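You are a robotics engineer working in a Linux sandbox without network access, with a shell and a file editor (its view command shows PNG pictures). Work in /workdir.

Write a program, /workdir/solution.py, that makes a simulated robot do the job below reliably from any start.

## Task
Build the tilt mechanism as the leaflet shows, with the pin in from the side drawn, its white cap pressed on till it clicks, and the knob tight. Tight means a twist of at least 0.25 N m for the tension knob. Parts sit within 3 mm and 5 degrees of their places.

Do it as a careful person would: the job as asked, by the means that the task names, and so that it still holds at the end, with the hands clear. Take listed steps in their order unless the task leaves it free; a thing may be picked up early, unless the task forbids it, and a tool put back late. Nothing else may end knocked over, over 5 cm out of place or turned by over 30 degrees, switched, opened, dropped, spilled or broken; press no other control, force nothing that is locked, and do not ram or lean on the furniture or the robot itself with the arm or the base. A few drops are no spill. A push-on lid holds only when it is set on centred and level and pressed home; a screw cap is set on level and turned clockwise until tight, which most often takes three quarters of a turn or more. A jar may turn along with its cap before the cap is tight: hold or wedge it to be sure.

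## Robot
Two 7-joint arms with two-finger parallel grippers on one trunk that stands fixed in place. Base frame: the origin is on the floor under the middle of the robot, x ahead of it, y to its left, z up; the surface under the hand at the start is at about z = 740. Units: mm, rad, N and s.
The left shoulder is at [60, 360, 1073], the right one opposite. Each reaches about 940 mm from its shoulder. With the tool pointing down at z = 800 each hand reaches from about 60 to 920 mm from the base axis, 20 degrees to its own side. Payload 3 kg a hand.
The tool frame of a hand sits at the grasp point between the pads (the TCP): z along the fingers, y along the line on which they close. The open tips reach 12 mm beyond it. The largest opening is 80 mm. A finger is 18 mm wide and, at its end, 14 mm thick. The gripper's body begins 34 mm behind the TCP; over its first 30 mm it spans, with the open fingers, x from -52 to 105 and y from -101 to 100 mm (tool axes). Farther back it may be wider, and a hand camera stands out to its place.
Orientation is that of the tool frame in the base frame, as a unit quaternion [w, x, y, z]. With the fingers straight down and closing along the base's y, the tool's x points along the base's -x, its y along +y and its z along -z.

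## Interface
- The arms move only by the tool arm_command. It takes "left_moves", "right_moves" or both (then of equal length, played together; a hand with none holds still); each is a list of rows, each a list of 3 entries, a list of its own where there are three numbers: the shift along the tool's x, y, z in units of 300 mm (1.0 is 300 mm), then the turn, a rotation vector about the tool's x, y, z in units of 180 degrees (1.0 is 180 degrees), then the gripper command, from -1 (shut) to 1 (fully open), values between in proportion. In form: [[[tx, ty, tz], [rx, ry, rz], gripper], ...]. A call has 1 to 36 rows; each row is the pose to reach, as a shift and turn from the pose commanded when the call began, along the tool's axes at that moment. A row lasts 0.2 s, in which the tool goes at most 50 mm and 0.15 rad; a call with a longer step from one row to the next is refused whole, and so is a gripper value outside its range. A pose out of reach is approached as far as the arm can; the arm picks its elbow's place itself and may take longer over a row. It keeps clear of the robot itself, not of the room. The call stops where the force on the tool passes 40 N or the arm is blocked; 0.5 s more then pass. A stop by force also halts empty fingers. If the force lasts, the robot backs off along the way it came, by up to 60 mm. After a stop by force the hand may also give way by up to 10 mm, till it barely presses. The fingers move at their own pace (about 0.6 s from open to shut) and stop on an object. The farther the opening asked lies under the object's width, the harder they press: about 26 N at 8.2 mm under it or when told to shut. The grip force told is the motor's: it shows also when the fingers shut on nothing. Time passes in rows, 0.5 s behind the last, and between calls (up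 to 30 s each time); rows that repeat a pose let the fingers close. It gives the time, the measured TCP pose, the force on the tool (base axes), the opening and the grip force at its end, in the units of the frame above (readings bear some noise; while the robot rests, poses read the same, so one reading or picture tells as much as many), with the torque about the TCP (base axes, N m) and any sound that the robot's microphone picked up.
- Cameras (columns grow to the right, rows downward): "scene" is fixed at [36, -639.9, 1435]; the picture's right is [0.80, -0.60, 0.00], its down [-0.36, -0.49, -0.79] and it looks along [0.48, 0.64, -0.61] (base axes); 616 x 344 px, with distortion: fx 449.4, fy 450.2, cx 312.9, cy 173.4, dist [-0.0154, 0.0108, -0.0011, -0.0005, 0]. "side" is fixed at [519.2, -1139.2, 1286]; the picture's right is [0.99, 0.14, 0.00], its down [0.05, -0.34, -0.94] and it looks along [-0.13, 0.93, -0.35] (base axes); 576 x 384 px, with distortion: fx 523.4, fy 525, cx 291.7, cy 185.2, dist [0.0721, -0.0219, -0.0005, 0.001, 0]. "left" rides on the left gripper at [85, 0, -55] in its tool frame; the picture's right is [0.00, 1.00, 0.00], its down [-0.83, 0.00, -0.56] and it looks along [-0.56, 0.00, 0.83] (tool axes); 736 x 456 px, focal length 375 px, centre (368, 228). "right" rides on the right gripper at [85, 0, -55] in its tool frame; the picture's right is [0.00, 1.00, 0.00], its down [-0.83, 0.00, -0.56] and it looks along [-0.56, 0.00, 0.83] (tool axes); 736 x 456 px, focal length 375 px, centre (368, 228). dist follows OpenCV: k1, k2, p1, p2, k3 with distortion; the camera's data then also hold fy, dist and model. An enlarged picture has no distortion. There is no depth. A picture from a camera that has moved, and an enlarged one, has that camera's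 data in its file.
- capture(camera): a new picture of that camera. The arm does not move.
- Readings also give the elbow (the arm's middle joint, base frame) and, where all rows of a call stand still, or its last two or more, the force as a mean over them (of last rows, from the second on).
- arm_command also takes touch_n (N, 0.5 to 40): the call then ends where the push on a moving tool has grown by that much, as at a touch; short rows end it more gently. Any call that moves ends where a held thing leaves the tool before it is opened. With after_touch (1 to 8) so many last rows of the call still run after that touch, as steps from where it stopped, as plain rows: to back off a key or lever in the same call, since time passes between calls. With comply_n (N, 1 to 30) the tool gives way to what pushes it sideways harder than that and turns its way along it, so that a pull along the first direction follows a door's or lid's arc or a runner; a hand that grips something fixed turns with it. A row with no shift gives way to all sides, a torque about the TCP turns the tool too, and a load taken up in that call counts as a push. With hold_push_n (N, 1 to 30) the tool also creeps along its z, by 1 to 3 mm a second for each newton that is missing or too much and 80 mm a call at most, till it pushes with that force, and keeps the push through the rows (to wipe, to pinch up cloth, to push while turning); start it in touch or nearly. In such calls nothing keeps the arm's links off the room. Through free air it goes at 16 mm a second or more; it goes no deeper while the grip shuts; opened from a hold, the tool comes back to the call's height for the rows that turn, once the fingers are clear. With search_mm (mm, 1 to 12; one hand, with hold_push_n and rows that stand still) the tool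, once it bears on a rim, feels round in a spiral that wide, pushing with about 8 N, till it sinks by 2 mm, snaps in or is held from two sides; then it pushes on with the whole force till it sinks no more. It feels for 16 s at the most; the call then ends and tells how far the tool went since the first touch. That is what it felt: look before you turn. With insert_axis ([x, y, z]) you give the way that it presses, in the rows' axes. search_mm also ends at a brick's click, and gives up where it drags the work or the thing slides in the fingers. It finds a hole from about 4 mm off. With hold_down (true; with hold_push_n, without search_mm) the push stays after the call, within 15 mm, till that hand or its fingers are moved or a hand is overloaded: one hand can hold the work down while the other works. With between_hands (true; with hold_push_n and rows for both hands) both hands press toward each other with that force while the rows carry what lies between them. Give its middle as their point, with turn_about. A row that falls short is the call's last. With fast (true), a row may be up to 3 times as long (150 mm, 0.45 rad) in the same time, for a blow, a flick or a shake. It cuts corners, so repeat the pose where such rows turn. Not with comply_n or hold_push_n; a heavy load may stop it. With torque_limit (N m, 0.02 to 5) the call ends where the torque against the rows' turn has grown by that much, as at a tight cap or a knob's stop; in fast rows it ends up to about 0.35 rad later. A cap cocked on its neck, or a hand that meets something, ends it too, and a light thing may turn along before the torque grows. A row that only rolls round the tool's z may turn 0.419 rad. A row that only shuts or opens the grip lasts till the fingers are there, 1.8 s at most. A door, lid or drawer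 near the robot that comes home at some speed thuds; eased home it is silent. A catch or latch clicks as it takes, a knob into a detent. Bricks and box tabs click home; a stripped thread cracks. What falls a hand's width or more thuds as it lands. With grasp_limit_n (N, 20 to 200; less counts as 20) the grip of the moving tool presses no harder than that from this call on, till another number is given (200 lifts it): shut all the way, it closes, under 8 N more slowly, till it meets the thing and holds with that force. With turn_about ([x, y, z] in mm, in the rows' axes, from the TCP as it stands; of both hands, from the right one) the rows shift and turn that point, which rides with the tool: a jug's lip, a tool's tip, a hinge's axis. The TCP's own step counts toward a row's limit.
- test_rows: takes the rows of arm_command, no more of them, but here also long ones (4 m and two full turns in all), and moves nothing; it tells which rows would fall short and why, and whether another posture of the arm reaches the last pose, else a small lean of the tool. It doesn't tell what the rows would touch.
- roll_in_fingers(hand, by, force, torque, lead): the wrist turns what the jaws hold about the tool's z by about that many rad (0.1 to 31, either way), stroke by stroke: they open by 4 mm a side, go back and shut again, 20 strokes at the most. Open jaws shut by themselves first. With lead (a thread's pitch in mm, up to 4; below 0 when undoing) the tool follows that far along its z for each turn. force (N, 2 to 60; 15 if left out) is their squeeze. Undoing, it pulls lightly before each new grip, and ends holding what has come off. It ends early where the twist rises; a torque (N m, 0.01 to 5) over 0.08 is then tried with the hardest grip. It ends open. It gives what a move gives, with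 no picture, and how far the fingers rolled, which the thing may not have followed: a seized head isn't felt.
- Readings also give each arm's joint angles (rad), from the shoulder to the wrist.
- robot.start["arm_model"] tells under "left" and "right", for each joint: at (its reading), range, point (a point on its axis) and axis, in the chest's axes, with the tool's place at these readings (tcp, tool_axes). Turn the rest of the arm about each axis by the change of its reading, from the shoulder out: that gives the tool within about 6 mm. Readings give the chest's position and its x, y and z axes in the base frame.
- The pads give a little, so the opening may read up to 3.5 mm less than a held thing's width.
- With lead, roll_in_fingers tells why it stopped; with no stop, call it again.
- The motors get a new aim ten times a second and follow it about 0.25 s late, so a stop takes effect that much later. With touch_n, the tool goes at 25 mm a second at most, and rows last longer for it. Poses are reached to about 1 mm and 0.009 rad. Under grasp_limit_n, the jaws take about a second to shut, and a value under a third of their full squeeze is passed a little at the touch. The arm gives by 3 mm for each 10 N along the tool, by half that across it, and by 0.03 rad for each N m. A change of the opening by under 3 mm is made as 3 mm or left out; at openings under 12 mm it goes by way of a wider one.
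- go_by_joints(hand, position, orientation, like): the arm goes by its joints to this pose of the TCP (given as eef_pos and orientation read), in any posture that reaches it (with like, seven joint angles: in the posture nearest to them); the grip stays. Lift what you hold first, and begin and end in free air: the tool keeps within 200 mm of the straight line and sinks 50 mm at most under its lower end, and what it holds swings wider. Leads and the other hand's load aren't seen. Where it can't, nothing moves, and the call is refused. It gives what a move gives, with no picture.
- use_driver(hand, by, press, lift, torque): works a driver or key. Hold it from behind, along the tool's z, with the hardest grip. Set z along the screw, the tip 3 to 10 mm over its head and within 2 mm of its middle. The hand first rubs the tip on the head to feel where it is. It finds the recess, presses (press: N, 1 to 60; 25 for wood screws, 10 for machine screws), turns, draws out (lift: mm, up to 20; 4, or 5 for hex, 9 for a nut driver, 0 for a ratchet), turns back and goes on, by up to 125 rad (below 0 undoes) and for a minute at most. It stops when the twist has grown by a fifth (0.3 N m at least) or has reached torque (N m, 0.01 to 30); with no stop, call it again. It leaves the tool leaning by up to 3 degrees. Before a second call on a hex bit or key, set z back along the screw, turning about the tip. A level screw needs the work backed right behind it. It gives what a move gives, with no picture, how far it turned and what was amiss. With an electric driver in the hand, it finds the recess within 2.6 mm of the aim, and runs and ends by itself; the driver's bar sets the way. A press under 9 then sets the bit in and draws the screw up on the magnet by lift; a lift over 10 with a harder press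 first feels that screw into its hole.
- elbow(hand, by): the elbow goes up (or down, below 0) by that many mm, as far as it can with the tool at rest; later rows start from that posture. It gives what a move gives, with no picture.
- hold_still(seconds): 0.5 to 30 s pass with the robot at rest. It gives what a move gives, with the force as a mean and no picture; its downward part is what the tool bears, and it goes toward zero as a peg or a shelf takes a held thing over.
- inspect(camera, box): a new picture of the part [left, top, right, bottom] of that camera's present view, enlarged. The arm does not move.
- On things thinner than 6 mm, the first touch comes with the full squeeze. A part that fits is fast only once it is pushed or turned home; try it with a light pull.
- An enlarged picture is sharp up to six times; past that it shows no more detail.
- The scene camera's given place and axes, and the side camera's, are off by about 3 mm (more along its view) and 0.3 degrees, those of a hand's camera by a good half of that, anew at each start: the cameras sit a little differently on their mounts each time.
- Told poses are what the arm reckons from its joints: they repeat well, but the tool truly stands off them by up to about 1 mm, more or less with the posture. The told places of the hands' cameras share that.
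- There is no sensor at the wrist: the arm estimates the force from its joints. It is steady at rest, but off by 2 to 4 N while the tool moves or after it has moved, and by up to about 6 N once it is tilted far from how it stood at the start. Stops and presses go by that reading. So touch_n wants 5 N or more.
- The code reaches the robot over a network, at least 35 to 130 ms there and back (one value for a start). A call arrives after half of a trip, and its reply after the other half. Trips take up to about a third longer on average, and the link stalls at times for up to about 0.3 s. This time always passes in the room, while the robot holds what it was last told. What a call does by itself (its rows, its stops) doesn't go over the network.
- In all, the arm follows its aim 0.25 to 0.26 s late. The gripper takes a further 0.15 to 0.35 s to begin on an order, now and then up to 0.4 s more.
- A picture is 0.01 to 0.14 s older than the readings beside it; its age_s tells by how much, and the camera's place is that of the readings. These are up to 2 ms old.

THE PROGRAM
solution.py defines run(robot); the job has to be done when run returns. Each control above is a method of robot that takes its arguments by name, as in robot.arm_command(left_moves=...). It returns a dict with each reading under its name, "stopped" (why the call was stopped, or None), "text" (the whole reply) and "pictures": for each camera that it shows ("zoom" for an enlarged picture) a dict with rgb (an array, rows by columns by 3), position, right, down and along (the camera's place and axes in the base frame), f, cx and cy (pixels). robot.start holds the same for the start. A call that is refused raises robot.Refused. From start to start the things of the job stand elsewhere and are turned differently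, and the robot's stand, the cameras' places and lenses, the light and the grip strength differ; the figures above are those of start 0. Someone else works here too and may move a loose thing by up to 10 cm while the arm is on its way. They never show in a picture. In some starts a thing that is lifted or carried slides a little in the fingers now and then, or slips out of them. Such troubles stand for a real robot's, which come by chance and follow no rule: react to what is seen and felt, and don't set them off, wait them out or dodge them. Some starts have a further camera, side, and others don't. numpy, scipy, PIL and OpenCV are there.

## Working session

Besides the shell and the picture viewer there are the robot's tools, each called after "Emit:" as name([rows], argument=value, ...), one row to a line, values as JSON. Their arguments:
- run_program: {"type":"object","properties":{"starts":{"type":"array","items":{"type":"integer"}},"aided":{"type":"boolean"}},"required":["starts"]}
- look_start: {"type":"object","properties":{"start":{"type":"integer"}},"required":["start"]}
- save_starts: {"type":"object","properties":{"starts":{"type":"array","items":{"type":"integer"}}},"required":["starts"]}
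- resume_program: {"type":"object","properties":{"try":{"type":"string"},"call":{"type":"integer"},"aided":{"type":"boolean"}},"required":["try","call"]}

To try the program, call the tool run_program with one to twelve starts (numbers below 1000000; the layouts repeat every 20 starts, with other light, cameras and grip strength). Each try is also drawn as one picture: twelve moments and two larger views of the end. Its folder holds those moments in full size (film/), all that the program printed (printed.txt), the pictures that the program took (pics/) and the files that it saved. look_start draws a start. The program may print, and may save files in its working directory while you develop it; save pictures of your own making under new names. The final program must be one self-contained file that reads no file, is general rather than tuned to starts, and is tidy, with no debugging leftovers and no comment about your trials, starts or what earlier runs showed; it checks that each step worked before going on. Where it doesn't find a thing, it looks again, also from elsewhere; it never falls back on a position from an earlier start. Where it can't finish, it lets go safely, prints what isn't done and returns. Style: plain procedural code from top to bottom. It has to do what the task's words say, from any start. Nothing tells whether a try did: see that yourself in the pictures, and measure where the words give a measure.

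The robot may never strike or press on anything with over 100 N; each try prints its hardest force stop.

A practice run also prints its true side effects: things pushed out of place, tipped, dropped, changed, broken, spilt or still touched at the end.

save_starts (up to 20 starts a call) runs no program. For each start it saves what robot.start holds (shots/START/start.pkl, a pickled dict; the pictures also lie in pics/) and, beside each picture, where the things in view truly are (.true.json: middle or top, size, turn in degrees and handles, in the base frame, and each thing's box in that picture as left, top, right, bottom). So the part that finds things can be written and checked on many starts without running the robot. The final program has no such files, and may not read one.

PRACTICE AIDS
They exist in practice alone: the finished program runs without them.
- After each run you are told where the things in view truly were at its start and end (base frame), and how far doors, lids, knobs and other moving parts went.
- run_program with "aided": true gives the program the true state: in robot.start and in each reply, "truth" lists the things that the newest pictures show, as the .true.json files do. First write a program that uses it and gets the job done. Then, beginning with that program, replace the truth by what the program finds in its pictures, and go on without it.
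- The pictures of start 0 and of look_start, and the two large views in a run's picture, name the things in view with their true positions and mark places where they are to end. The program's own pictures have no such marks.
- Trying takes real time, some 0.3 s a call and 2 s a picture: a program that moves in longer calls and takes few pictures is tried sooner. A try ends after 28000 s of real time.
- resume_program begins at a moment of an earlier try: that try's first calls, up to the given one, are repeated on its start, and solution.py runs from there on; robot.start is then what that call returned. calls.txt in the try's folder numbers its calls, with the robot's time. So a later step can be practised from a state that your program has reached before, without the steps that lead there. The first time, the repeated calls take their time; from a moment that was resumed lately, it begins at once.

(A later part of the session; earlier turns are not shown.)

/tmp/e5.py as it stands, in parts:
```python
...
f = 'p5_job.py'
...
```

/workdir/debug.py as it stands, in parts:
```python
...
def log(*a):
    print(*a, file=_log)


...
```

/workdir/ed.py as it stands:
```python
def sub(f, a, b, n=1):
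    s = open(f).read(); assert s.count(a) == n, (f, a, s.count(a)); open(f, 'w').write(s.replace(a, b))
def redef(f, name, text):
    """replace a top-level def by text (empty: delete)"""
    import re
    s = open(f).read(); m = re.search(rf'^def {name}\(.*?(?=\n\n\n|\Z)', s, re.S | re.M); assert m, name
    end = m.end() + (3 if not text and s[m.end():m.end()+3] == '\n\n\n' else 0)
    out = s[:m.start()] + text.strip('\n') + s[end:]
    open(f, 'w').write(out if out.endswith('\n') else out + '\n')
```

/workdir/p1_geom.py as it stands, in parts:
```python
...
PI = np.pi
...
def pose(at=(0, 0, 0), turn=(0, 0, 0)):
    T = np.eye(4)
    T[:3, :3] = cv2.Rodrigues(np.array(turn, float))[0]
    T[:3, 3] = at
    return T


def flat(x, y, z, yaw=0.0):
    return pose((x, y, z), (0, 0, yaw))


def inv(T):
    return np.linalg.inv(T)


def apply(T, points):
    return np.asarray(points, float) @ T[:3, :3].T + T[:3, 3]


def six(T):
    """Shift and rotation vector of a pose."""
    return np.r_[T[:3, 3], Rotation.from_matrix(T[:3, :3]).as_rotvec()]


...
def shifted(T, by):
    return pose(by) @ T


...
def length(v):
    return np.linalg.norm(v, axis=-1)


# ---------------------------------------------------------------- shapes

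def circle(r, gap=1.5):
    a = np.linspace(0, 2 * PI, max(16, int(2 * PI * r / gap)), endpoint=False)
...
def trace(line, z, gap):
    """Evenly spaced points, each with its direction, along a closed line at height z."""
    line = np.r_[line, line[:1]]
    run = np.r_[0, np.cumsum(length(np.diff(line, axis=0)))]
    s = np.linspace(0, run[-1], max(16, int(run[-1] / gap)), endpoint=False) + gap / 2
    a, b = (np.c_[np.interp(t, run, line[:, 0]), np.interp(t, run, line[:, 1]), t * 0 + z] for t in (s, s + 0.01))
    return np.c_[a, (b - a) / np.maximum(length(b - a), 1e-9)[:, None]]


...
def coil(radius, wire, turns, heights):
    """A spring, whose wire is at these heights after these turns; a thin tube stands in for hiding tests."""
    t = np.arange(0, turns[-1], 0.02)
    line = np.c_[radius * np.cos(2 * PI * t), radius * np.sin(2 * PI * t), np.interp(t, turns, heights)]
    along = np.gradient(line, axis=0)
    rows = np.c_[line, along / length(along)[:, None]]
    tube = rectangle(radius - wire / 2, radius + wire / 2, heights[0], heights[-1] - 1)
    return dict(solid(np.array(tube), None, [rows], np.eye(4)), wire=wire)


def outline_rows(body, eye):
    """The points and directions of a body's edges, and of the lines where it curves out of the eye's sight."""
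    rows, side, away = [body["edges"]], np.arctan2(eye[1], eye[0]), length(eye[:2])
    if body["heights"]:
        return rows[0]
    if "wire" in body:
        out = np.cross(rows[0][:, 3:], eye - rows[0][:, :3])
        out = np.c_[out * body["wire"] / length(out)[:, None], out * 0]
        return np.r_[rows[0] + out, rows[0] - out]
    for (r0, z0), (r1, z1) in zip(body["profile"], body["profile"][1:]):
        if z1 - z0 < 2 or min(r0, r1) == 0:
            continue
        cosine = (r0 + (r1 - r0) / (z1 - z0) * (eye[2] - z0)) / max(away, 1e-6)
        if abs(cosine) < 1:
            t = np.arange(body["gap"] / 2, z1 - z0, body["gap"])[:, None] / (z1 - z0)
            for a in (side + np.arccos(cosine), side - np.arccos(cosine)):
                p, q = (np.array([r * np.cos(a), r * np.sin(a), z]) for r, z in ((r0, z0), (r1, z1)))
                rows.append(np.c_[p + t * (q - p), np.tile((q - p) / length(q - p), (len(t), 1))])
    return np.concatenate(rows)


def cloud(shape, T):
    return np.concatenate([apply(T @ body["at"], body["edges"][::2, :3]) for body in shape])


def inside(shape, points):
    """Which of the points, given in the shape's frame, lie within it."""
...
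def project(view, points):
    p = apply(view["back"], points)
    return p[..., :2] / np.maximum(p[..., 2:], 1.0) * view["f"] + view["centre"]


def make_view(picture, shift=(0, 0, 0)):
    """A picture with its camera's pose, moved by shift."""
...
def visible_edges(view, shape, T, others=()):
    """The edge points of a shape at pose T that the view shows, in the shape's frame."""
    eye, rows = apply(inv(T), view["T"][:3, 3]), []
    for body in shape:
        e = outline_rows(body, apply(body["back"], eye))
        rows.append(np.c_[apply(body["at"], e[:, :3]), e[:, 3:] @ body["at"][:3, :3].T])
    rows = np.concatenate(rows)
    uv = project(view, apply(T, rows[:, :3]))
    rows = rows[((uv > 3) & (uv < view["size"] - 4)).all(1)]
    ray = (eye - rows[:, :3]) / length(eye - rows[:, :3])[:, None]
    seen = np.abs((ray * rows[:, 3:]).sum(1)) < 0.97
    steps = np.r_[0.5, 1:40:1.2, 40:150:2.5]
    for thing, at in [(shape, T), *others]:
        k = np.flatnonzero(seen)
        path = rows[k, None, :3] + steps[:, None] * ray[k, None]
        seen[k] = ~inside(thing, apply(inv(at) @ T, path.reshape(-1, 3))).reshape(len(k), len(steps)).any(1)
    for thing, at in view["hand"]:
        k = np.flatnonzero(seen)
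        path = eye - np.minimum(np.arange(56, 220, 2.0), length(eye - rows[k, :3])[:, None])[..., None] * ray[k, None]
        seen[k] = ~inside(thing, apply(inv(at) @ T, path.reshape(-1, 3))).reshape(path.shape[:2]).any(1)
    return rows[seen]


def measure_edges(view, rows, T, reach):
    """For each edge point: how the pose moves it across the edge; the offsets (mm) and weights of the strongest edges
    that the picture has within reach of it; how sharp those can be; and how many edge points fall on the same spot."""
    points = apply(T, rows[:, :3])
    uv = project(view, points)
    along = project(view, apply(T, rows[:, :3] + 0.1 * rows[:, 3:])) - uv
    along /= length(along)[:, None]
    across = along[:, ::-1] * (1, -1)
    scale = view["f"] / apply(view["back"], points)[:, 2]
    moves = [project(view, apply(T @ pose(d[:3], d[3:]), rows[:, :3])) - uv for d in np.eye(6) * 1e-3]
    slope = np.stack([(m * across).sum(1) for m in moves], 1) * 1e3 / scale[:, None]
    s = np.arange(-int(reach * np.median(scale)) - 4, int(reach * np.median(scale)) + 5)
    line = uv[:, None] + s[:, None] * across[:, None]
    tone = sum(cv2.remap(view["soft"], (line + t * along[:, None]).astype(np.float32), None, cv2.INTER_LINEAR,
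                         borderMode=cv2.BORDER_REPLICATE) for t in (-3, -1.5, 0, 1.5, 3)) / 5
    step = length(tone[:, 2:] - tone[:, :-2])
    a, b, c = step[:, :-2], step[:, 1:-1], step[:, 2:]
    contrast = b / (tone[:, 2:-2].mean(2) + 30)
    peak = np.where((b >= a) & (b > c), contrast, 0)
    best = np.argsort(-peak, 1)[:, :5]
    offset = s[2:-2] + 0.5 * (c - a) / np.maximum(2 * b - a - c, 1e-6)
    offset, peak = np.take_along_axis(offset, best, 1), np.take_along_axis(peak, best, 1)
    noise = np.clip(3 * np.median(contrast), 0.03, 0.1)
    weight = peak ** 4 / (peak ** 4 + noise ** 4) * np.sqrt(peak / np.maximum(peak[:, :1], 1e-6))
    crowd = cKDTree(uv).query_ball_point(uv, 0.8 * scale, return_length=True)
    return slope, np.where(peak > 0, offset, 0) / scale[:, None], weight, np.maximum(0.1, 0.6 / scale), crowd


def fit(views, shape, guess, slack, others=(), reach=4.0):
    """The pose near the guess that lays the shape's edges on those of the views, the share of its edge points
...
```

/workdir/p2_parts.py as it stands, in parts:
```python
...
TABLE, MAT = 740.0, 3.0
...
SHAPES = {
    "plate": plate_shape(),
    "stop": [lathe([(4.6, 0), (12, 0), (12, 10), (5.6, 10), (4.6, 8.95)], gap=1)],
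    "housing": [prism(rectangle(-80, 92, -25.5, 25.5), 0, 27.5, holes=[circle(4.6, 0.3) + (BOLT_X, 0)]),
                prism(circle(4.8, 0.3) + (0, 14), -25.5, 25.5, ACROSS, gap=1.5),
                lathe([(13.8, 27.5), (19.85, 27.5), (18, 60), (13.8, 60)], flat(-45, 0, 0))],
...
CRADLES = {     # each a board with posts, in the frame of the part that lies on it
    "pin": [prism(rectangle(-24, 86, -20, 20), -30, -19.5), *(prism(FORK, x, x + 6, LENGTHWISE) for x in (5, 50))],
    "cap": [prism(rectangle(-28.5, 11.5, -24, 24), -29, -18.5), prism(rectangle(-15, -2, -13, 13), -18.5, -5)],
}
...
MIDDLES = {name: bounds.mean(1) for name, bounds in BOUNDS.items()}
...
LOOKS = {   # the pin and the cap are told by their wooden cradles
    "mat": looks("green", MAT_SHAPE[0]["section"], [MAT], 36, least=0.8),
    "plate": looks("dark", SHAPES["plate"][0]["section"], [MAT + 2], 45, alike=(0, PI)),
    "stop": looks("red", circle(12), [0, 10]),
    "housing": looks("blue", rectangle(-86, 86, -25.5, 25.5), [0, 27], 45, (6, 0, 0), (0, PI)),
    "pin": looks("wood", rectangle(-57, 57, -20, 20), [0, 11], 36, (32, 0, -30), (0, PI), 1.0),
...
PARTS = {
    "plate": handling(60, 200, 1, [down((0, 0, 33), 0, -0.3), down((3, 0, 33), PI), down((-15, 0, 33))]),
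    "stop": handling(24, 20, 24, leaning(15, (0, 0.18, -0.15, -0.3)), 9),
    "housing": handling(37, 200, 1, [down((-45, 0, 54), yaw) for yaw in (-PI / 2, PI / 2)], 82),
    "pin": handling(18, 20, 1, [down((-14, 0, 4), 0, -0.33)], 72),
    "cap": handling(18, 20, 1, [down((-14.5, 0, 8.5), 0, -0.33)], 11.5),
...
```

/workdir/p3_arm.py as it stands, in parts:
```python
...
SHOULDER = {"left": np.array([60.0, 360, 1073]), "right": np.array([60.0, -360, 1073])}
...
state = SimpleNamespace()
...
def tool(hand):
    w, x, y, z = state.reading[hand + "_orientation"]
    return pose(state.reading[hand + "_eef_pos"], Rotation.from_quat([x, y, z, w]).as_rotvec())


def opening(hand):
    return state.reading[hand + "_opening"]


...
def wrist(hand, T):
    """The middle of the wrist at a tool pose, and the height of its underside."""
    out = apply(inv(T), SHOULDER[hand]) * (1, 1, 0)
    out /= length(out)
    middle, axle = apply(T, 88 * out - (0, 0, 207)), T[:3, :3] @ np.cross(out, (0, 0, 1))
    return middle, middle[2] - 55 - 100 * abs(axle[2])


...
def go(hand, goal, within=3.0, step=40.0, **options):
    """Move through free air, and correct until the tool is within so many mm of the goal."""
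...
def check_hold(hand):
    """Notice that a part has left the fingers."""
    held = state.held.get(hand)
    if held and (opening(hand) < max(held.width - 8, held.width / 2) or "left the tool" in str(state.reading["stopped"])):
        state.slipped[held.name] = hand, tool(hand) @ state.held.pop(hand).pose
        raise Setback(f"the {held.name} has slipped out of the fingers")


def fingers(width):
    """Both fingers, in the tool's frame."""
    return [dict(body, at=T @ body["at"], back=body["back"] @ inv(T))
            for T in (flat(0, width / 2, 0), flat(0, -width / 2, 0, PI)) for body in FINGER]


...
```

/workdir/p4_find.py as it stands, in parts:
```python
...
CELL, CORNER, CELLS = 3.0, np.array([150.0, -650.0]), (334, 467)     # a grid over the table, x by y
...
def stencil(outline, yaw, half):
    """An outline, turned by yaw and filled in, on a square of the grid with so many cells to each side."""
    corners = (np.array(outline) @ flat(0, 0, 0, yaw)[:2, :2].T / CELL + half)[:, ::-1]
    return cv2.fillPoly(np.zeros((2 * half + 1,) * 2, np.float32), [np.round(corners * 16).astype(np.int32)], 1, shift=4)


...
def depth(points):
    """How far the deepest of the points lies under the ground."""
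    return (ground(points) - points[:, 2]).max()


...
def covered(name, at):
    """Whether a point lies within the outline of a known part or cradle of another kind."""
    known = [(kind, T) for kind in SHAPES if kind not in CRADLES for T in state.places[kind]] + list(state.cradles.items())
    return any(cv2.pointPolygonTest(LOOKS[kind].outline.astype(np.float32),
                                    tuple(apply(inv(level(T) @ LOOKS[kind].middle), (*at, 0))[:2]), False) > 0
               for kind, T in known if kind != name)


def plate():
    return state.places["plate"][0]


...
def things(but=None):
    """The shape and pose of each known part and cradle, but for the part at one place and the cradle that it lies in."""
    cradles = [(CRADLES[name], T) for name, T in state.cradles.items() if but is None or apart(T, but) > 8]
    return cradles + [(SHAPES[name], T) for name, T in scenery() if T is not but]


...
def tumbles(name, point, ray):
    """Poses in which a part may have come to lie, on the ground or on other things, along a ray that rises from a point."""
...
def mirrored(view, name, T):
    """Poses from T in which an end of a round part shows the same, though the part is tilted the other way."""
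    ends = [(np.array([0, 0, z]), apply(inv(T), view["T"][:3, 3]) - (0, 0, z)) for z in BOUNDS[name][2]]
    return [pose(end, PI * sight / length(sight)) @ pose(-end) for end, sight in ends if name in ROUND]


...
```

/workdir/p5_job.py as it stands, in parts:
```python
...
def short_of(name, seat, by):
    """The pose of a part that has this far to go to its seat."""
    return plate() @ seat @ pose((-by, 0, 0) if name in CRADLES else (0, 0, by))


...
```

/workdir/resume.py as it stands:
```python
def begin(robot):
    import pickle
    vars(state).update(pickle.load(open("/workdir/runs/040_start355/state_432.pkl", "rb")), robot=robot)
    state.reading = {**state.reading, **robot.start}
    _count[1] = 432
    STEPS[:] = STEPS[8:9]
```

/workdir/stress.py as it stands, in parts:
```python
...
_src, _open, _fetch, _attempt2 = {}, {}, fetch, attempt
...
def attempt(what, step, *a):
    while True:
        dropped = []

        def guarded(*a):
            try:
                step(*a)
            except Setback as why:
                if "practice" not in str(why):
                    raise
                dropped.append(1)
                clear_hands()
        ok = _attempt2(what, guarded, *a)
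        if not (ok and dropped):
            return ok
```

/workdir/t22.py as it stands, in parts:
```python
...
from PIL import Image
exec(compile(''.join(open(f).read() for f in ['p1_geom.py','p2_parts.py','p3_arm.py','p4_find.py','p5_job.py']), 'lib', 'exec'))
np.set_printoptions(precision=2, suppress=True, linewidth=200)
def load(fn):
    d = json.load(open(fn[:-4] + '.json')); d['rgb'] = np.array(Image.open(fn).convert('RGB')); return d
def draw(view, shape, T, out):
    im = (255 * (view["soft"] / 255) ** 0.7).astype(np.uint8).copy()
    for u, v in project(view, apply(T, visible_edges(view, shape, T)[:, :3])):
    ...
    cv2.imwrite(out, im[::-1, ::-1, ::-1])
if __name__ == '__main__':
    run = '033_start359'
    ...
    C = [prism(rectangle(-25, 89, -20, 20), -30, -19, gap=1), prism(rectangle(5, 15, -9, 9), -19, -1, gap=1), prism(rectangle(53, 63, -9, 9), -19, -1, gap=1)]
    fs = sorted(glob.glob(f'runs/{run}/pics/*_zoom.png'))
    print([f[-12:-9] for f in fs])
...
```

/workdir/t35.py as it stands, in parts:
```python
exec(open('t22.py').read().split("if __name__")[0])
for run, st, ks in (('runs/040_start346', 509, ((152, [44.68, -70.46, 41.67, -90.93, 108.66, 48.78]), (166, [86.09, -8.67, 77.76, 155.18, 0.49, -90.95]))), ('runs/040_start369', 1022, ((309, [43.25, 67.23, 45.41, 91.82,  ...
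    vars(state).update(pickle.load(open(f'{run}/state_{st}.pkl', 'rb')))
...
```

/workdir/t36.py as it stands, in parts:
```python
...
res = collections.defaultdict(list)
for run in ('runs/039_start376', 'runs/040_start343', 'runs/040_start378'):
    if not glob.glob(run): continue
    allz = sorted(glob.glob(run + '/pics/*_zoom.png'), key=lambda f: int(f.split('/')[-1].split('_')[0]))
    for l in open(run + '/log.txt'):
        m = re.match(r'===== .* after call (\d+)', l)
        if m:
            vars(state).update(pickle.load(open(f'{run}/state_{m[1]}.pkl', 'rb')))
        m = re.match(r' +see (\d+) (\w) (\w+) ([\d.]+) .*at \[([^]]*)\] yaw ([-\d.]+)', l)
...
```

```bash
cd /workdir && cp p1_geom.py /tmp/p1_old.py && python - <<'E'
exec(open('ed.py').read())
sub('p1_geom.py', '''    if "wire" in body:
        out = np.cross(rows[0][:, 3:], eye - rows[0][:, :3])
        out = np.c_[out * body["wire"] / length(out)[:, None], out * 0]
        return np.r_[rows[0] + out, rows[0] - out]
''', '''    if "wire" in body:      # its two flanks, drawn toward the eye and so out of the tube that stands in for it
        line, along = np.hsplit(rows[0], 2)
        flanks = [line + sign * body["wire"] * unit(np.cross(along, eye - line)) for sign in (1, -1)]
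        return np.concatenate([np.c_[flank + 3.5 * unit(eye - flank), along] for flank in flanks])
''')
sub('p1_geom.py', '''    return np.linalg.norm(v, axis=-1)
''', '''    return np.linalg.norm(v, axis=-1)


def unit(v):
    return v / np.maximum(length(v), 1e-9)[..., None]
''')
sub('p1_geom.py', 'np.c_[a, (b - a) / np.maximum(length(b - a), 1e-9)[:, None]]', 'np.c_[a, unit(b - a)]')
sub('p1_geom.py', '''    along = np.gradient(line, axis=0)
    rows = np.c_[line, along / length(along)[:, None]]
''', '''    rows = np.c_[line, unit(np.gradient(line, axis=0))]
''')
sub('p1_geom.py', 'np.tile((q - p) / length(q - p), (len(t), 1))', 'np.tile(unit(q - p), (len(t), 1))')
sub('p1_geom.py', 'ray = (eye - rows[:, :3]) / length(eye - rows[:, :3])[:, None]', 'ray = unit(eye - rows[:, :3])')
sub('p1_geom.py', '''    along = project(view, apply(T, rows[:, :3] + 0.1 * rows[:, 3:])) - uv
    along /= length(along)[:, None]
''', '''    along = unit(project(view, apply(T, rows[:, :3] + 0.1 * rows[:, 3:])) - uv)
''')
sub('p3_arm.py', '''    out = apply(inv(T), SHOULDER[hand]) * (1, 1, 0)
    out /= length(out)
''', '''    out = unit(apply(inv(T), SHOULDER[hand]) * (1, 1, 0))
''')
sub('p4_find.py', 'PI * sight / length(sight)', 'PI * unit(sight)')
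E
cat > t37.py <<'E'
exec(open('t22.py').read().split("if __name__")[0])
new, old = open('p1_geom.py').read(), open('/tmp/p1_old.py').read()
def variant(src):
    exec(src[src.index('def outline_rows'):src.index('def cloud(')], globals())
for run in ('runs/040_start343', 'runs/040_start378', 'runs/040_start346'):
    allz = sorted(glob.glob(run + '/pics/*_zoom.png'), key=lambda f: int(f.split('/')[-1].split('_')[0]))
    for l in open(run + '/log.txt'):
        m = re.match(r'===== .* after call (\d+)', l)
        if m:
            vars(state).update(pickle.load(open(f'{run}/state_{m[1]}.pkl', 'rb')))
        m = re.match(r' +see (\d+) (\w) (spring) ([\d.]+) .*at \[([^]]*)\] yaw ([-\d.]+)', l)
        if m and 'up [' not in l and (float(m[4]) > 0.6 or int(m[1]) % 2):
            k, name = int(m[1]), m[3]; T = flat(*map(float, m[5].split()), np.radians(float(m[6])))
            v = make_view(load(allz[k - 1])); hand = {'l': 'left', 'r': 'right'}[m[2]]
            Tl = v['T'] @ inv(state.cameras[hand].mount)
            held = length((Tl - T)[:3, 3]) < 40
            v['hand'] = [(fingers(PARTS[name].width if held else 80), Tl)]
            others = [(s, A) for s, A in things() if s is not SHAPES[name] and length((A - T)[:3, 3]) < 150]
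            out = []
            for src in (old, new):
                variant(src); out.append(fit([v], SHAPES[name], T, [2, 2, 2, .02, .02, .1], others, 4))
            print(k, m[4], held, ['%.2f/%d' % o[1:] for o in out], six(inv(out[0][0]) @ out[1][0]) * (1, 1, 1, 57, 57, 57))
run = 'runs/042_start355'
vars(state).update(pickle.load(open('runs/040_start355/state_432.pkl', 'rb')))
allz = sorted(glob.glob(run + '/pics/*_zoom.png'), key=lambda f: int(f.split('/')[-1].split('_')[0]))
allz = allz[-len(glob.glob(run + '/fit_*.jpg')):]
x = [-41.46, -53.29, 18.49, -115.15, 2.19, 115.91]; TT = plate() @ pose(x[:3], np.radians(x[3:])); mid = apply(TT, MIDDLES['spring'])
others = [(s, A) for s, A in things() if length((A - TT)[:3, 3]) < 150]
for k in (4, 9, 12, 15, 19, 22):
    v = make_view(load(allz[k - 1])); ray = v['T'][:3, 3] - mid; ray /= ray[2]; point = mid - ray * (mid[2] - TABLE) + (3, -2, 0)
    for src in (old, new):
        variant(src)
        res = sorted((fit([v], SHAPES['spring'], T, [15, 15, 15, .2, .2, .4], others, 8) for T in tumbles('spring', point, ray)), key=lambda m: -m[1] ** 3 * m[2])
        print(k, ['%.2f/%d' % o[1:] for o in res[:3]], apply(res[0][0], MIDDLES['spring']) - mid, '%.2f' % (res[0][0][:3, 2] @ TT[:3, 2]))
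    draw(v, SHAPES['spring'], res[0][0], f'/tmp/s{k}.jpg')
E
python t37.py
```

```text
8 0.85 False ['0.87/297', '0.87/306'] [-0.09  0.09 -0.15 -0.01  0.01  0.08]
89 0.23 False ['0.19/226', '0.17/224'] [-0.66 -0.2   0.91 -0.78  0.61 -3.16]
98 0.83 False ['0.86/337', '0.86/339'] [ 0.02 -0.    0.   -0.01 -0.03 -1.41]
99 0.81 False ['0.86/292', '0.84/314'] [ 0.01  0.04  0.02  0.05 -0.03  1.29]
101 0.28 False ['0.26/275', '0.25/289'] [ 0.9   1.56 -1.72 -0.24  2.54  4.71]
103 0.44 False ['0.49/330', '0.45/334'] [-0.83  0.24 -0.05  0.73  1.77  0.76]
109 0.27 False ['0.24/243', '0.25/282'] [-0.74 -1.92  2.69 -0.23  2.15 -0.99]
111 0.35 False ['0.35/316', '0.35/333'] [-0.63 -0.67  4.25 -1.64 -2.16 -0.5 ]
116 0.85 True ['0.87/360', '0.86/368'] [ 0.05  0.04 -0.01 -0.01  0.01 -0.13]
117 0.31 False ['0.48/341', '0.49/342'] [ 0.07 -0.06 -0.14 -0.05 -0.04 -0.09]
118 0.83 False ['0.84/338', '0.84/339'] [ 0.   -0.    0.07 -0.05  0.04  0.36]
119 0.88 False ['0.88/289', '0.88/297'] [-0.03  0.   -0.03  0.02  0.01  1.22]
121 0.94 True ['0.90/262', '0.88/298'] [ 0.01  0.03 -0.01  0.04 -0.07  1.18]
123 0.83 False ['0.86/260', '0.83/280'] [-0.07 -0.08 -0.07 -0.08  0.02  0.79]
9 0.85 False ['0.87/337', '0.86/341'] [-0.07 -0.11  0.23 -0.04 -0.06  0.87]
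97 0.27 False ['0.29/358', '0.29/355'] [-0.06 -0.03 -0.04 -0.04  0.06  0.24]
105 0.91 False ['0.90/336', '0.90/340'] [ 0.03 -0.04 -0.01 -0.06 -0.04 -0.68]
108 0.92 False ['0.93/277', '0.91/293'] [ 0.   -0.02  0.   -0.04 -0.01  0.59]
109 0.32 False ['0.29/343', '0.30/364'] [-1.6  -1.17  1.88 -0.16  1.08 -0.55]
115 0.76 True ['0.84/394', '0.85/394'] [-0.   -0.    0.02  0.01  0.    0.18]
116 0.79 True ['0.84/392', '0.84/393'] [-0.   -0.01  0.02  0.    0.   -0.22]
117 0.85 False ['0.86/332', '0.85/335'] [-0.02 -0.01 -0.04  0.01  0.01 -0.22]
118 0.87 False ['0.88/290', '0.87/309'] [-0.01 -0.03 -0.09  0.09  0.01  0.57]
119 0.36 False ['0.34/364', '0.35/363'] [-0.13 -0.82  0.01 -0.06 -0.04 -0.44]
124 0.83 True ['0.83/383', '0.83/386'] [-0.01 -0.    0.02 -0.    0.01 -0.13]
125 0.85 False ['0.86/335', '0.84/336'] [-0.01  0.    0.01  0.01 -0.    0.09]
126 0.85 False ['0.88/287', '0.85/312'] [-0.05 -0.01 -0.01  0.04  0.02  0.38]
128 0.86 True ['0.89/256', '0.84/306'] [-0.02 -0.01 -0.02  0.04  0.08  2.27]
130 0.79 False ['0.82/239', '0.77/275'] [-0.02 -0.03 -0.05  0.03 -0.03 -0.88]
23 0.70 False ['0.65/510', '0.64/511'] [ 0.01 -0.01  0.1  -0.02 -0.   -0.15]
24 0.68 False ['0.64/510', '0.64/511'] [ 0.    0.01 -0.04  0.01  0.    0.46]
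99 0.26 False ['0.29/395', '0.29/398'] [-0.12  0.02  0.69  0.07  0.04 -0.7 ]
116 0.84 False ['0.84/312', '0.84/314'] [-0.    0.03  0.   -0.01 -0.01 -0.33]
119 0.93 False ['0.93/249', '0.89/304'] [ 0.1  -0.02 -0.04 -0.04 -0.27 -1.17]
121 0.25 False ['0.25/232', '0.25/253'] [ 0.69 -0.35 -1.07 -1.01  0.54 -0.43]
133 0.85 False ['0.84/330', '0.86/333'] [ 0.05 -0.03  0.09 -0.03  0.01  0.65]
134 0.89 False ['0.90/269', '0.87/292'] [ 0.12  0.01  0.01 -0.04 -0.1  -1.03]
135 0.82 False ['0.85/374', '0.85/373'] [-0.03  0.04  0.02  0.01  0.    0.32]
136 0.82 False ['0.86/373', '0.87/371'] [ 0.    0.   -0.01 -0.   -0.    0.12]
137 0.89 False ['0.88/321', '0.85/330'] [ 0.    0.04  0.05  0.08 -0.03  1.98]
138 0.92 False ['0.93/264', '0.90/289'] [ 0.03  0.   -0.02 -0.04 -0.01  0.18]
140 0.95 True ['0.90/245', '0.87/297'] [-0.03 -0.04  0.02 -0.09  0.07  2.98]
142 0.88 False ['0.84/268', '0.81/276'] [ 0.04 -0.01  0.07  0.04 -0.08  0.78]
4 ['0.75/55', '0.70/55', '0.35/315'] [-0.91  8.9  14.08] 1.00
4 ['0.86/171', '0.87/161', '0.65/242'] [-1.72  2.71  4.42] 1.00
9 ['0.76/55', '0.72/44', '0.66/50'] [-0.95  8.38 14.14] 1.00
9 ['0.84/175', '0.84/173', '0.66/234'] [-1.73  2.57  4.5 ] -1.00
12 ['0.72/54', '0.35/465', '0.35/447'] [  0.25  -1.39 -11.5 ] -1.00
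12 ['0.92/237', '0.86/238', '0.74/238'] [-0.76 -1.4   2.83] 1.00
15 ['0.95/92', '0.94/91', '0.29/331'] [-0.67  1.21  2.92] 1.00
15 ['0.93/270', '0.91/273', '0.53/265'] [-0.61  0.96  3.3 ] 1.00
19 ['0.79/55', '0.70/50', '0.51/107'] [-0.68  8.78 14.68] 1.00
19 ['0.85/176', '0.83/184', '0.70/228'] [-1.58  2.01  4.29] 1.00
22 ['0.73/66', '0.67/67', '0.70/52'] [-0.17 -2.91  2.31] 0.99
22 ['0.91/235', '0.91/233', '0.90/237'] [-1.05 -1.75  1.91] 1.00
```

```bash
cd /workdir && python - <<'E'
exec(open('ed.py').read())
sub('stress.py', '''        if not (ok and dropped):
''', '''        if ok and not dropped:
            for name in list(_open):
                log("##### RECOVERED", name, "in %.0f s (seated)" % (state.reading["time_s"] - _open.pop(name)))
        if not (ok and dropped):
''')
E
awk 'length > 120 {print FILENAME": "FNR": "$0}' p?_*.py; cat sr.py
```

```text
p2_parts.py: 88: UPSIDE_DOWN = {name: [pose(2 * MIDDLES[name], (PI, 0, 0)) @ T for T in LOOKS[name].alike] for name in ("cup", "cover", "knob")}
p3_arm.py: 143:     if held and (opening(hand) < max(held.width - 8, held.width / 2) or "left the tool" in str(state.reading["stopped"])):
p4_find.py: 35:         cell_to_pixel = lens @ view["back"][:3] @ [[0, CELL, CORNER[0]], [CELL, 0, CORNER[1]], [0, 0, TABLE + z], [0, 0, 1]]
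p4_find.py: 45:     return cv2.fillPoly(np.zeros((2 * half + 1,) * 2, np.float32), [np.round(corners * 16).astype(np.int32)], 1, shift=4)
p4_find.py: 53:     scores = np.array([cv2.filter2D(np.minimum(state.white, 2), -1, 2 * stencil(sheet, yaw, 90) - stencil(round_it, yaw, 90))
p4_find.py: 145:     known = [(kind, T) for kind in SHAPES if kind not in CRADLES for T in state.places[kind]] + list(state.cradles.items())
p4_find.py: 162:     """The shape and pose of each known part and cradle, but for the part at one place and the cradle that it lies in."""
p4_find.py: 236:     """Points on the table behind those patches of a part's colour that nothing known accounts for, the largest first."""
p4_find.py: 257:     """Poses in which a part may have come to lie, on the ground or on other things, along a ray that rises from a point."""
p4_find.py: 266:                 if depth(points) < 1 and not any(inside(shape, apply(back, points)).mean() > 0.05 for shape, back in near):
p5_job.py: 428:     """Bring the held part in line with its seat, a little before it meets anything. Tells the seat as it is aimed at."""
p5_job.py: 433:         go(hand, shifted(tool(hand), (short_of(held.name, seat, back) - short_of(held.name, seat, to_go))[:3, 3]), 6, 10)
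"""sr.py RUNPREFIX : one line per practice drop"""
import sys, glob, re
for f in sorted(glob.glob(f'/workdir/runs/{sys.argv[1]}*/log.txt')):
    print(f.split('/')[-2], open(f.replace('log.txt', 'printed.txt')).read().strip().split('\n')[-1][:60] if glob.glob(f.replace('log.txt', 'printed.txt')) else '')
    cur = None; last = 0
    for l in open(f):
        m = re.match(r'\s+see (\d+)', l)
        if m: last = int(m.group(1))
        if l.startswith('##### INJECT'):
            if cur: print('   ', cur, 'UNRESOLVED')
            cur = '%s %s @%d:' % (*re.findall(r"'(\w+)', '\w+', '?([\d.]+)", l)[0], last + 1); prev = None
        elif cur and l.startswith('  plan'):
            w = l.split(); up = re.search(r'up \[([^]]*)\]', l).group(1).split(); z = re.search(r'\[([^]]*)\]', l).group(1).split()[2]
            s = '%s%s' % (w[2][0], '' if w[3] == 'ready' else 'R')
            if (s, round(float(up[2]), 1)) != prev: cur += ' %s%.0f(z%.0f u%.1f)' % (s, float(w[5]), float(z) - 740, float(up[2]))
            else: cur += '.'
            prev = s, round(float(up[2]), 1)
        elif l.startswith('!!!!!'):
            t = re.sub(r'the |SETBACK |!!!!! ', '', l.strip())[:28]
            if cur: cur += f' [{t}]'; prev = None
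            else: print('    -- @%d' % last, t)
        elif 'passed its limit' in l:
            if cur: cur += ' FORCE'
            else: print('    -- @%d FORCE' % last)
        elif cur and l.startswith('##### RECOVERED'):
            print('   ', cur, l.split(' in ')[1].strip()); cur = None
    if cur: print('   ', cur, 'UNRESOLVED')
```

```bash
cd /workdir && python - <<'E'
exec(open('ed.py').read())
sub('p2_parts.py', '''UPSIDE_DOWN = {name: [pose(2 * MIDDLES[name], (PI, 0, 0)) @ T for T in LOOKS[name].alike] for name in ("cup", "cover", "knob")}
''', '''UPSIDE_DOWN = {name: [pose(2 * MIDDLES[name], (PI, 0, 0)) @ T for T in LOOKS[name].alike]
               for name in ("cup", "cover", "knob")}
''')
sub('p3_arm.py', '''    held = state.held.get(hand)
    if held and (opening(hand) < max(held.width - 8, held.width / 2) or "left the tool" in str(state.reading["stopped"])):
''', '''    held, told = state.held.get(hand), "left the tool" in str(state.reading["stopped"])
    if held and (told or opening(hand) < max(held.width - 8, held.width / 2)):
''')
sub('p4_find.py', '''        cell_to_pixel = lens @ view["back"][:3] @ [[0, CELL, CORNER[0]], [CELL, 0, CORNER[1]], [0, 0, TABLE + z], [0, 0, 1]]
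        seen = cv2.warpPerspective(view["labels"], cell_to_pixel, CELLS[::-1], borderValue=-1,
''', '''        cell_to_point = [[0, CELL, CORNER[0]], [CELL, 0, CORNER[1]], [0, 0, TABLE + z], [0, 0, 1]]
        seen = cv2.warpPerspective(view["labels"], lens @ view["back"][:3] @ cell_to_point, CELLS[::-1], borderValue=-1,
''')
sub('p4_find.py', '''    corners = (np.array(outline) @ flat(0, 0, 0, yaw)[:2, :2].T / CELL + half)[:, ::-1]
    return cv2.fillPoly(np.zeros((2 * half + 1,) * 2, np.float32), [np.round(corners * 16).astype(np.int32)], 1, shift=4)
''', '''    line = (np.array(outline) @ flat(0, 0, 0, yaw)[:2, :2].T / CELL + half)[:, ::-1]
    return cv2.fillPoly(np.zeros((2 * half + 1,) * 2, np.float32), [np.round(line * 16).astype(np.int32)], 1, shift=4)
''')
sub('p4_find.py', '''    scores = np.array([cv2.filter2D(np.minimum(state.white, 2), -1, 2 * stencil(sheet, yaw, 90) - stencil(round_it, yaw, 90))
                       for yaw in yaws])
''', '''    kernels = [2 * stencil(sheet, yaw, 90) - stencil(round_it, yaw, 90) for yaw in yaws]
    scores = np.array([cv2.filter2D(np.minimum(state.white, 2), -1, kernel) for kernel in kernels])
''')
sub('p4_find.py', '''    known = [(kind, T) for kind in SHAPES if kind not in CRADLES for T in state.places[kind]] + list(state.cradles.items())
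''', '''    known = [(kind, T) for kind in SHAPES if kind not in CRADLES for T in state.places[kind]]
''')
sub('p4_find.py', '''               for kind, T in known if kind != name)
''', '''               for kind, T in (*known, *state.cradles.items()) if kind != name)
''')
sub('p4_find.py', '"""The shape and pose of each known part and cradle, but for the part at one place and the cradle that it lies in."""',
 '"""The shape and pose of each known part and cradle, but for the part at one place and the cradle under it."""')
sub('p4_find.py', '''"""Points on the table behind those patches of a part's colour that nothing known accounts for, the largest first."""''',
 '''"""Points on the table behind the largest patches of a part's colour that nothing known accounts for."""''')
sub('p4_find.py', '"""Poses in which a part may have come to lie, on the ground or on other things, along a ray that rises from a point."""',
 '"""Poses in which a part may lie, on the ground or on other things, along a ray that rises from a point."""')
sub('p4_find.py', '''                if depth(points) < 1 and not any(inside(shape, apply(back, points)).mean() > 0.05 for shape, back in near):
''', '''                if depth(points) < 1 and all(inside(shape, apply(back, points)).mean() <= 0.05 for shape, back in near):
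''')
sub('p5_job.py', '"""Bring the held part in line with its seat, a little before it meets anything. Tells the seat as it is aimed at."""',
 '"""Bring the held part in line with its seat, a little before it meets anything. Tells the seat as aimed at."""')
sub('p5_job.py', '''        go(hand, shifted(tool(hand), (short_of(held.name, seat, back) - short_of(held.name, seat, to_go))[:3, 3]), 6, 10)
''', '''        way_out = (short_of(held.name, seat, back) - short_of(held.name, seat, to_go))[:3, 3]
        go(hand, shifted(tool(hand), way_out), 6, 10)
''')
E
awk 'length > 120 {print FILENAME": "FNR": "$0}' p?_*.py
cat > inject.txt <<'E'
stop*2*1*0.9 cup*2*1*0.9 spring*3*1*0.85 cover*2*1*0.9 noturn lastleg
pin*3*1*0.3 cap*3*1*0.3 spring*2 noturn
stop*2*1*0.9 housing*2*1*0.6 spring*3*1*0.85 cover*2*1*0.9 noturn lastleg
plate*2 pin*2*1*0.7 cap*2*1*0.7 knob*2*1*0.85 noturn
spring*3*1*0.8 cover*3*1*0.9 knob*2*1*0.9 noturn
pin*2 cap*2 cup*2 cover*2 noturn
E
./build.sh debug.py inject.py stress.py; cp p?_*.py bak4/
```

```text
1958 solution.py
```

Emit:
run_program(starts=[341,345,348,352,357,367], aided=true)

```text
start 341: the program ran to its end; ended at 1312 s after 926 calls; force stops 1, the hardest at 40 N; side effects: none; picture: runs/043_start341/film.png
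truly, at the start (base frame, mm): seat plate middle [518.0, 115.0, 791.0], turned 14.0 degrees; rubber stop middle [432.0, 471.0, 745.0], turned -79.0 degrees; rubber stop middle [460.0, 373.0, 745.0], turned -99.0 degrees; rocker housing middle [688.0, 368.0, 770.0], turned 28.0 degrees; pivot pin middle [545.0, 402.0, 770.0], turned 0.0 degrees; spring cup middle [529.0, -71.0, 745.0], turned -143.0 degrees; tilt spring middle [402.0, -84.0, 760.0], turned 25.0 degrees; spring cover middle [540.0, -257.0, 753.0], turned 57.0 degrees; pin cap middle [457.0, -90.0, 769.0], turned 180.0 degrees; tension knob middle [631.0, -118.0, 754.0], turned -170.0 degrees; leaflet middle [870.0, -2.0, 873.0], turned -90.0 degrees
truly, at the end (base frame, mm): seat plate middle [592.0, 87.0, 791.0], turned -90.0 degrees; rubber stop middle [671.0, 87.0, 752.0], turned -65.0 degrees; rubber stop middle [526.0, 88.0, 752.0], turned -147.0 degrees; rocker housing middle [597.0, 88.0, 787.0], turned -90.0 degrees; pivot pin middle [591.0, 88.0, 770.0], turned 0.0 degrees; spring cup middle [642.0, 88.0, 790.0], turned -77.0 degrees; tilt spring middle [642.0, 88.0, 808.0], turned 74.0 degrees; spring cover middle [642.0, 88.0, 817.0], turned -166.0 degrees; pin cap middle [592.0, 48.0, 770.0], turned -180.0 degrees; tension knob middle [642.0, 87.0, 850.0], turned -150.0 degrees; leaflet middle [870.0, -2.0, 873.0], turned -90.0 degrees
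INJECT pin*2 cap*2 cup*2 cover*2 noturn
the pin: the pin has slipped out of the fingers
the cap: the cap is not in its seat
the cap: the cap is not in its seat
the cup: the cup is not in its seat
the cover: the cover is not in its seat
the cover: the fingers missed the cover
the cover: the fingers missed the cover
the cover: the cover is not in its seat
the cover: the cover is not under the hand
the knob: the knob has slipped out of the fingers
the knob: the knob has slipped out of the fingers

start 345: the program ran to its end; ended at 1117 s after 811 calls; force stops 0; side effects: none; picture: runs/043_start345/film.png
truly, at the start (base frame, mm): seat plate middle [658.0, 39.0, 791.0], turned 98.0 degrees; rubber stop middle [436.0, 306.0, 745.0], turned 129.0 degrees; rubber stop middle [466.0, 449.0, 745.0], turned 84.0 degrees; rocker housing middle [724.0, 258.0, 770.0], turned -138.0 degrees; pivot pin middle [594.0, 352.0, 770.0], turned 0.0 degrees; spring cup middle [466.0, -83.0, 745.0], turned 25.0 degrees; tilt spring middle [459.0, 20.0, 760.0], turned -5.0 degrees; spring cover middle [762.0, -244.0, 753.0], turned 45.0 degrees; pin cap middle [507.0, -140.0, 769.0], turned 180.0 degrees; tension knob middle [670.0, -152.0, 754.0], turned 172.0 degrees
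truly, at the end (base frame, mm): seat plate middle [629.0, 39.0, 791.0], turned -90.0 degrees; rubber stop middle [708.0, 38.0, 752.0], turned 173.0 degrees; rubber stop middle [563.0, 39.0, 752.0], turned 37.0 degrees; rocker housing middle [636.0, 38.0, 787.0], turned -91.0 degrees; pivot pin middle [629.0, 40.0, 770.0], turned 0.0 degrees; spring cup middle [680.0, 38.0, 790.0], turned 29.0 degrees; tilt spring middle [679.0, 39.0, 808.0], turned 63.0 degrees; spring cover middle [680.0, 39.0, 817.0], turned 141.0 degrees; pin cap middle [629.0, -1.0, 770.0], turned 180.0 degrees; tension knob middle [679.0, 38.0, 850.0], turned 30.0 degrees; leaflet middle [940.0, 70.0, 873.0], turned -96.0 degrees
INJECT spring*3*1*0.8 cover*3*1*0.9 knob*2*1*0.9 noturn
the spring: the spring is not in its seat
the spring: the spring is not in its seat
the cover: the cover is not in its seat
the cover: the fingers missed the cover
the cover: the fingers missed the cover
the cover: the fingers missed the cover
the cover: the fingers missed the cover
the cover: the cover has slipped out of the fingers
the cover: the cover is not in its seat
the knob: the knob is not in its seat

start 348: the program ran to its end; ended at 1148 s after 768 calls; force stops 0; side effects: none; picture: runs/043_start348/film.png
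truly, at the start (base frame, mm): seat plate middle [615.0, -64.0, 791.0], turned -91.0 degrees; rubber stop middle [656.0, 132.0, 745.0], turned 69.0 degrees; rubber stop middle [502.0, 380.0, 745.0], turned 138.0 degrees; rocker housing middle [665.0, 266.0, 770.0], turned -9.0 degrees; pivot pin middle [594.0, 302.0, 770.0], turned 0.0 degrees; spring cup middle [448.0, -138.0, 745.0], turned -108.0 degrees; tilt spring middle [590.0, -326.0, 760.0], turned 7.0 degrees; spring cover middle [877.0, -308.0, 753.0], turned -106.0 degrees; pin cap middle [507.0, -190.0, 769.0], turned 180.0 degrees; tension knob middle [645.0, -205.0, 754.0], turned -85.0 degrees
truly, at the end (base frame, mm): seat plate middle [638.0, -10.0, 791.0], turned -90.0 degrees; rubber stop middle [717.0, -10.0, 752.0], turned 148.0 degrees; rubber stop middle [572.0, -10.0, 752.0], turned 119.0 degrees; rocker housing middle [645.0, -10.0, 787.0], turned -90.0 degrees; pivot pin middle [638.0, -9.0, 770.0], turned 0.0 degrees; spring cup middle [688.0, -10.0, 790.0], turned -124.0 degrees; tilt spring middle [688.0, -10.0, 808.0], turned 51.0 degrees; spring cover middle [489.0, -287.0, 762.0], turned -100.0 degrees; pin cap middle [638.0, -50.0, 770.0], turned -180.0 degrees; tension knob middle [645.0, -205.0, 754.0], turned -85.0 degrees
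INJECT stop*2*1*0.9 housing*2*1*0.6 spring*3*1*0.85 cover*2*1*0.9 noturn lastleg
the first rubber stop: the stop is not in its seat
the first rubber stop: the stop has slipped out of the fingers
the housing: the housing is not in its seat
the housing: the housing has slipped out of the fingers
the spring: the spring is not in its seat
the spring: the spring is not in its seat
the spring: the spring is not in its seat
the spring: the spring has slipped out of the fingers
the cover: the cover is not in its seat
the cover: the fingers missed the cover
the cover: the fingers missed the cover

start 352: the program ran to its end; ended at 783 s after 569 calls; force stops 0; side effects: none; picture: runs/043_start352/film.png
truly, at the start (base frame, mm): seat plate middle [697.0, 101.0, 791.0], turned 1.0 degrees; rubber stop middle [472.0, 401.0, 745.0], turned 23.0 degrees; rubber stop middle [437.0, 8.0, 745.0], turned 161.0 degrees; rocker housing middle [493.0, 275.0, 770.0], turned -66.0 degrees; pivot pin middle [594.0, 402.0, 770.0], turned 0.0 degrees; spring cup middle [651.0, -347.0, 745.0], turned -85.0 degrees; tilt spring middle [432.0, -101.0, 760.0], turned 161.0 degrees; spring cover middle [746.0, -124.0, 753.0], turned -99.0 degrees; pin cap middle [507.0, -90.0, 769.0], turned 180.0 degrees; tension knob middle [545.0, -178.0, 754.0], turned 4.0 degrees; leaflet middle [963.0, 102.0, 873.0], turned -85.0 degrees
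truly, at the end (base frame, mm): seat plate middle [611.0, 73.0, 791.0], turned -90.0 degrees; rubber stop middle [690.0, 73.0, 752.0], turned -105.0 degrees; rocker housing middle [617.0, 73.0, 787.0], turned -90.0 degrees; pivot pin middle [611.0, 74.0, 770.0], turned -180.0 degrees; spring cup middle [661.0, 73.0, 790.0], turned -55.0 degrees; tilt spring middle [661.0, 73.0, 808.0], turned -85.0 degrees; spring cover middle [662.0, 73.0, 817.0], turned -84.0 degrees; pin cap middle [611.0, 34.0, 770.0], turned 1.0 degrees; tension knob middle [661.0, 73.0, 850.0], turned -30.0 degrees; leaflet middle [963.0, 102.0, 873.0], turned -85.0 degrees
INJECT pin*3*1*0.3 cap*3*1*0.3 spring*2 noturn
the pin: the pin is not in its seat

start 357: the program ran to its end; ended at 1095 s after 713 calls; force stops 0; side effects: none; picture: runs/043_start357/film.png
truly, at the start (base frame, mm): seat plate middle [591.0, 142.0, 791.0], turned -178.0 degrees; rubber stop middle [495.0, 381.0, 745.0], turned 14.0 degrees; rubber stop middle [724.0, 396.0, 745.0], turned 51.0 degrees; rocker housing middle [636.0, 291.0, 770.0], turned -91.0 degrees; pivot pin middle [594.0, 402.0, 770.0], turned 0.0 degrees; spring cup middle [606.0, -145.0, 745.0], turned -138.0 degrees; tilt spring middle [759.0, -154.0, 760.0], turned 19.0 degrees; spring cover middle [483.0, -235.0, 753.0], turned 155.0 degrees; pin cap middle [507.0, -90.0, 769.0], turned 180.0 degrees; tension knob middle [451.0, 17.0, 754.0], turned 82.0 degrees
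truly, at the end (base frame, mm): seat plate middle [613.0, 70.0, 791.0], turned -90.0 degrees; rubber stop middle [693.0, 70.0, 752.0], turned 45.0 degrees; rubber stop middle [547.0, 70.0, 752.0], turned 30.0 degrees; rocker housing middle [619.0, 71.0, 787.0], turned -90.0 degrees; pivot pin middle [613.0, 71.0, 770.0], turned -180.0 degrees; spring cup middle [663.0, 70.0, 790.0], turned -138.0 degrees; tilt spring middle [663.0, 70.0, 808.0], turned 29.0 degrees; spring cover middle [663.0, 71.0, 817.0], turned 170.0 degrees; pin cap middle [613.0, 30.0, 770.0], turned -180.0 degrees; tension knob middle [624.0, 54.0, 809.0], turned 94.0 degrees; leaflet middle [922.0, 50.0, 873.0], turned -93.0 degrees
INJECT plate*2 pin*2*1*0.7 cap*2*1*0.7 knob*2*1*0.85 noturn
the pin: the pin is not in its seat
the pin: the pin is not in its seat
the cap: the cap is not in its seat
the cap: the cap is not in its seat
the knob: the knob is not in its seat
the knob: the knob is nowhere to be seen
the knob: the knob is nowhere to be seen
the knob: the knob is nowhere to be seen

start 367: the program ran to its end; ended at 1232 s after 924 calls; force stops 0; side effects: none; picture: runs/043_start367/film.png
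truly, at the start (base frame, mm): seat plate middle [707.0, 149.0, 791.0], turned 75.0 degrees; rubber stop middle [704.0, 441.0, 745.0], turned -51.0 degrees; rubber stop middle [487.0, 124.0, 745.0], turned -116.0 degrees; rocker housing middle [543.0, 406.0, 770.0], turned 32.0 degrees; pivot pin middle [644.0, 452.0, 770.0], turned 0.0 degrees; spring cup middle [630.0, -291.0, 745.0], turned -117.0 degrees; tilt spring middle [568.0, -117.0, 760.0], turned -108.0 degrees; spring cover middle [774.0, -59.0, 753.0], turned -67.0 degrees; pin cap middle [557.0, -40.0, 769.0], turned 180.0 degrees; tension knob middle [677.0, -128.0, 754.0], turned 69.0 degrees
truly, at the end (base frame, mm): seat plate middle [625.0, 86.0, 791.0], turned -90.0 degrees; rubber stop middle [704.0, 86.0, 752.0], turned 93.0 degrees; rubber stop middle [559.0, 86.0, 752.0], turned -26.0 degrees; rocker housing middle [631.0, 87.0, 787.0], turned -91.0 degrees; pivot pin middle [625.0, 88.0, 770.0], turned 0.0 degrees; spring cup middle [675.0, 87.0, 790.0], turned -63.0 degrees; tilt spring middle [675.0, 87.0, 808.0], turned -11.0 degrees; spring cover middle [509.0, -302.0, 753.0], turned 177.0 degrees; pin cap middle [625.0, 47.0, 770.0], turned 180.0 degrees; tension knob middle [677.0, -128.0, 754.0], turned 69.0 degrees
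INJECT stop*2*1*0.9 cup*2*1*0.9 spring*3*1*0.85 cover*2*1*0.9 noturn lastleg
the first rubber stop: the stop is not in its seat
the first rubber stop: the stop is not in its seat
the first rubber stop: the stop has slipped out of the fingers
the first rubber stop: the stop has slipped out of the fingers
the cup: the cup is not in its seat
the cup: the cup is not in its seat
the spring: the spring is not in its seat
the spring: the spring is not in its seat
the spring: the spring is not in its seat
the spring: the spring has slipped out of the fingers
the cover: the cover is not in its seat
the cover: the cover does not stay in its place
the cover: the cover is not under the hand
the cover: the cover is not under the hand
```

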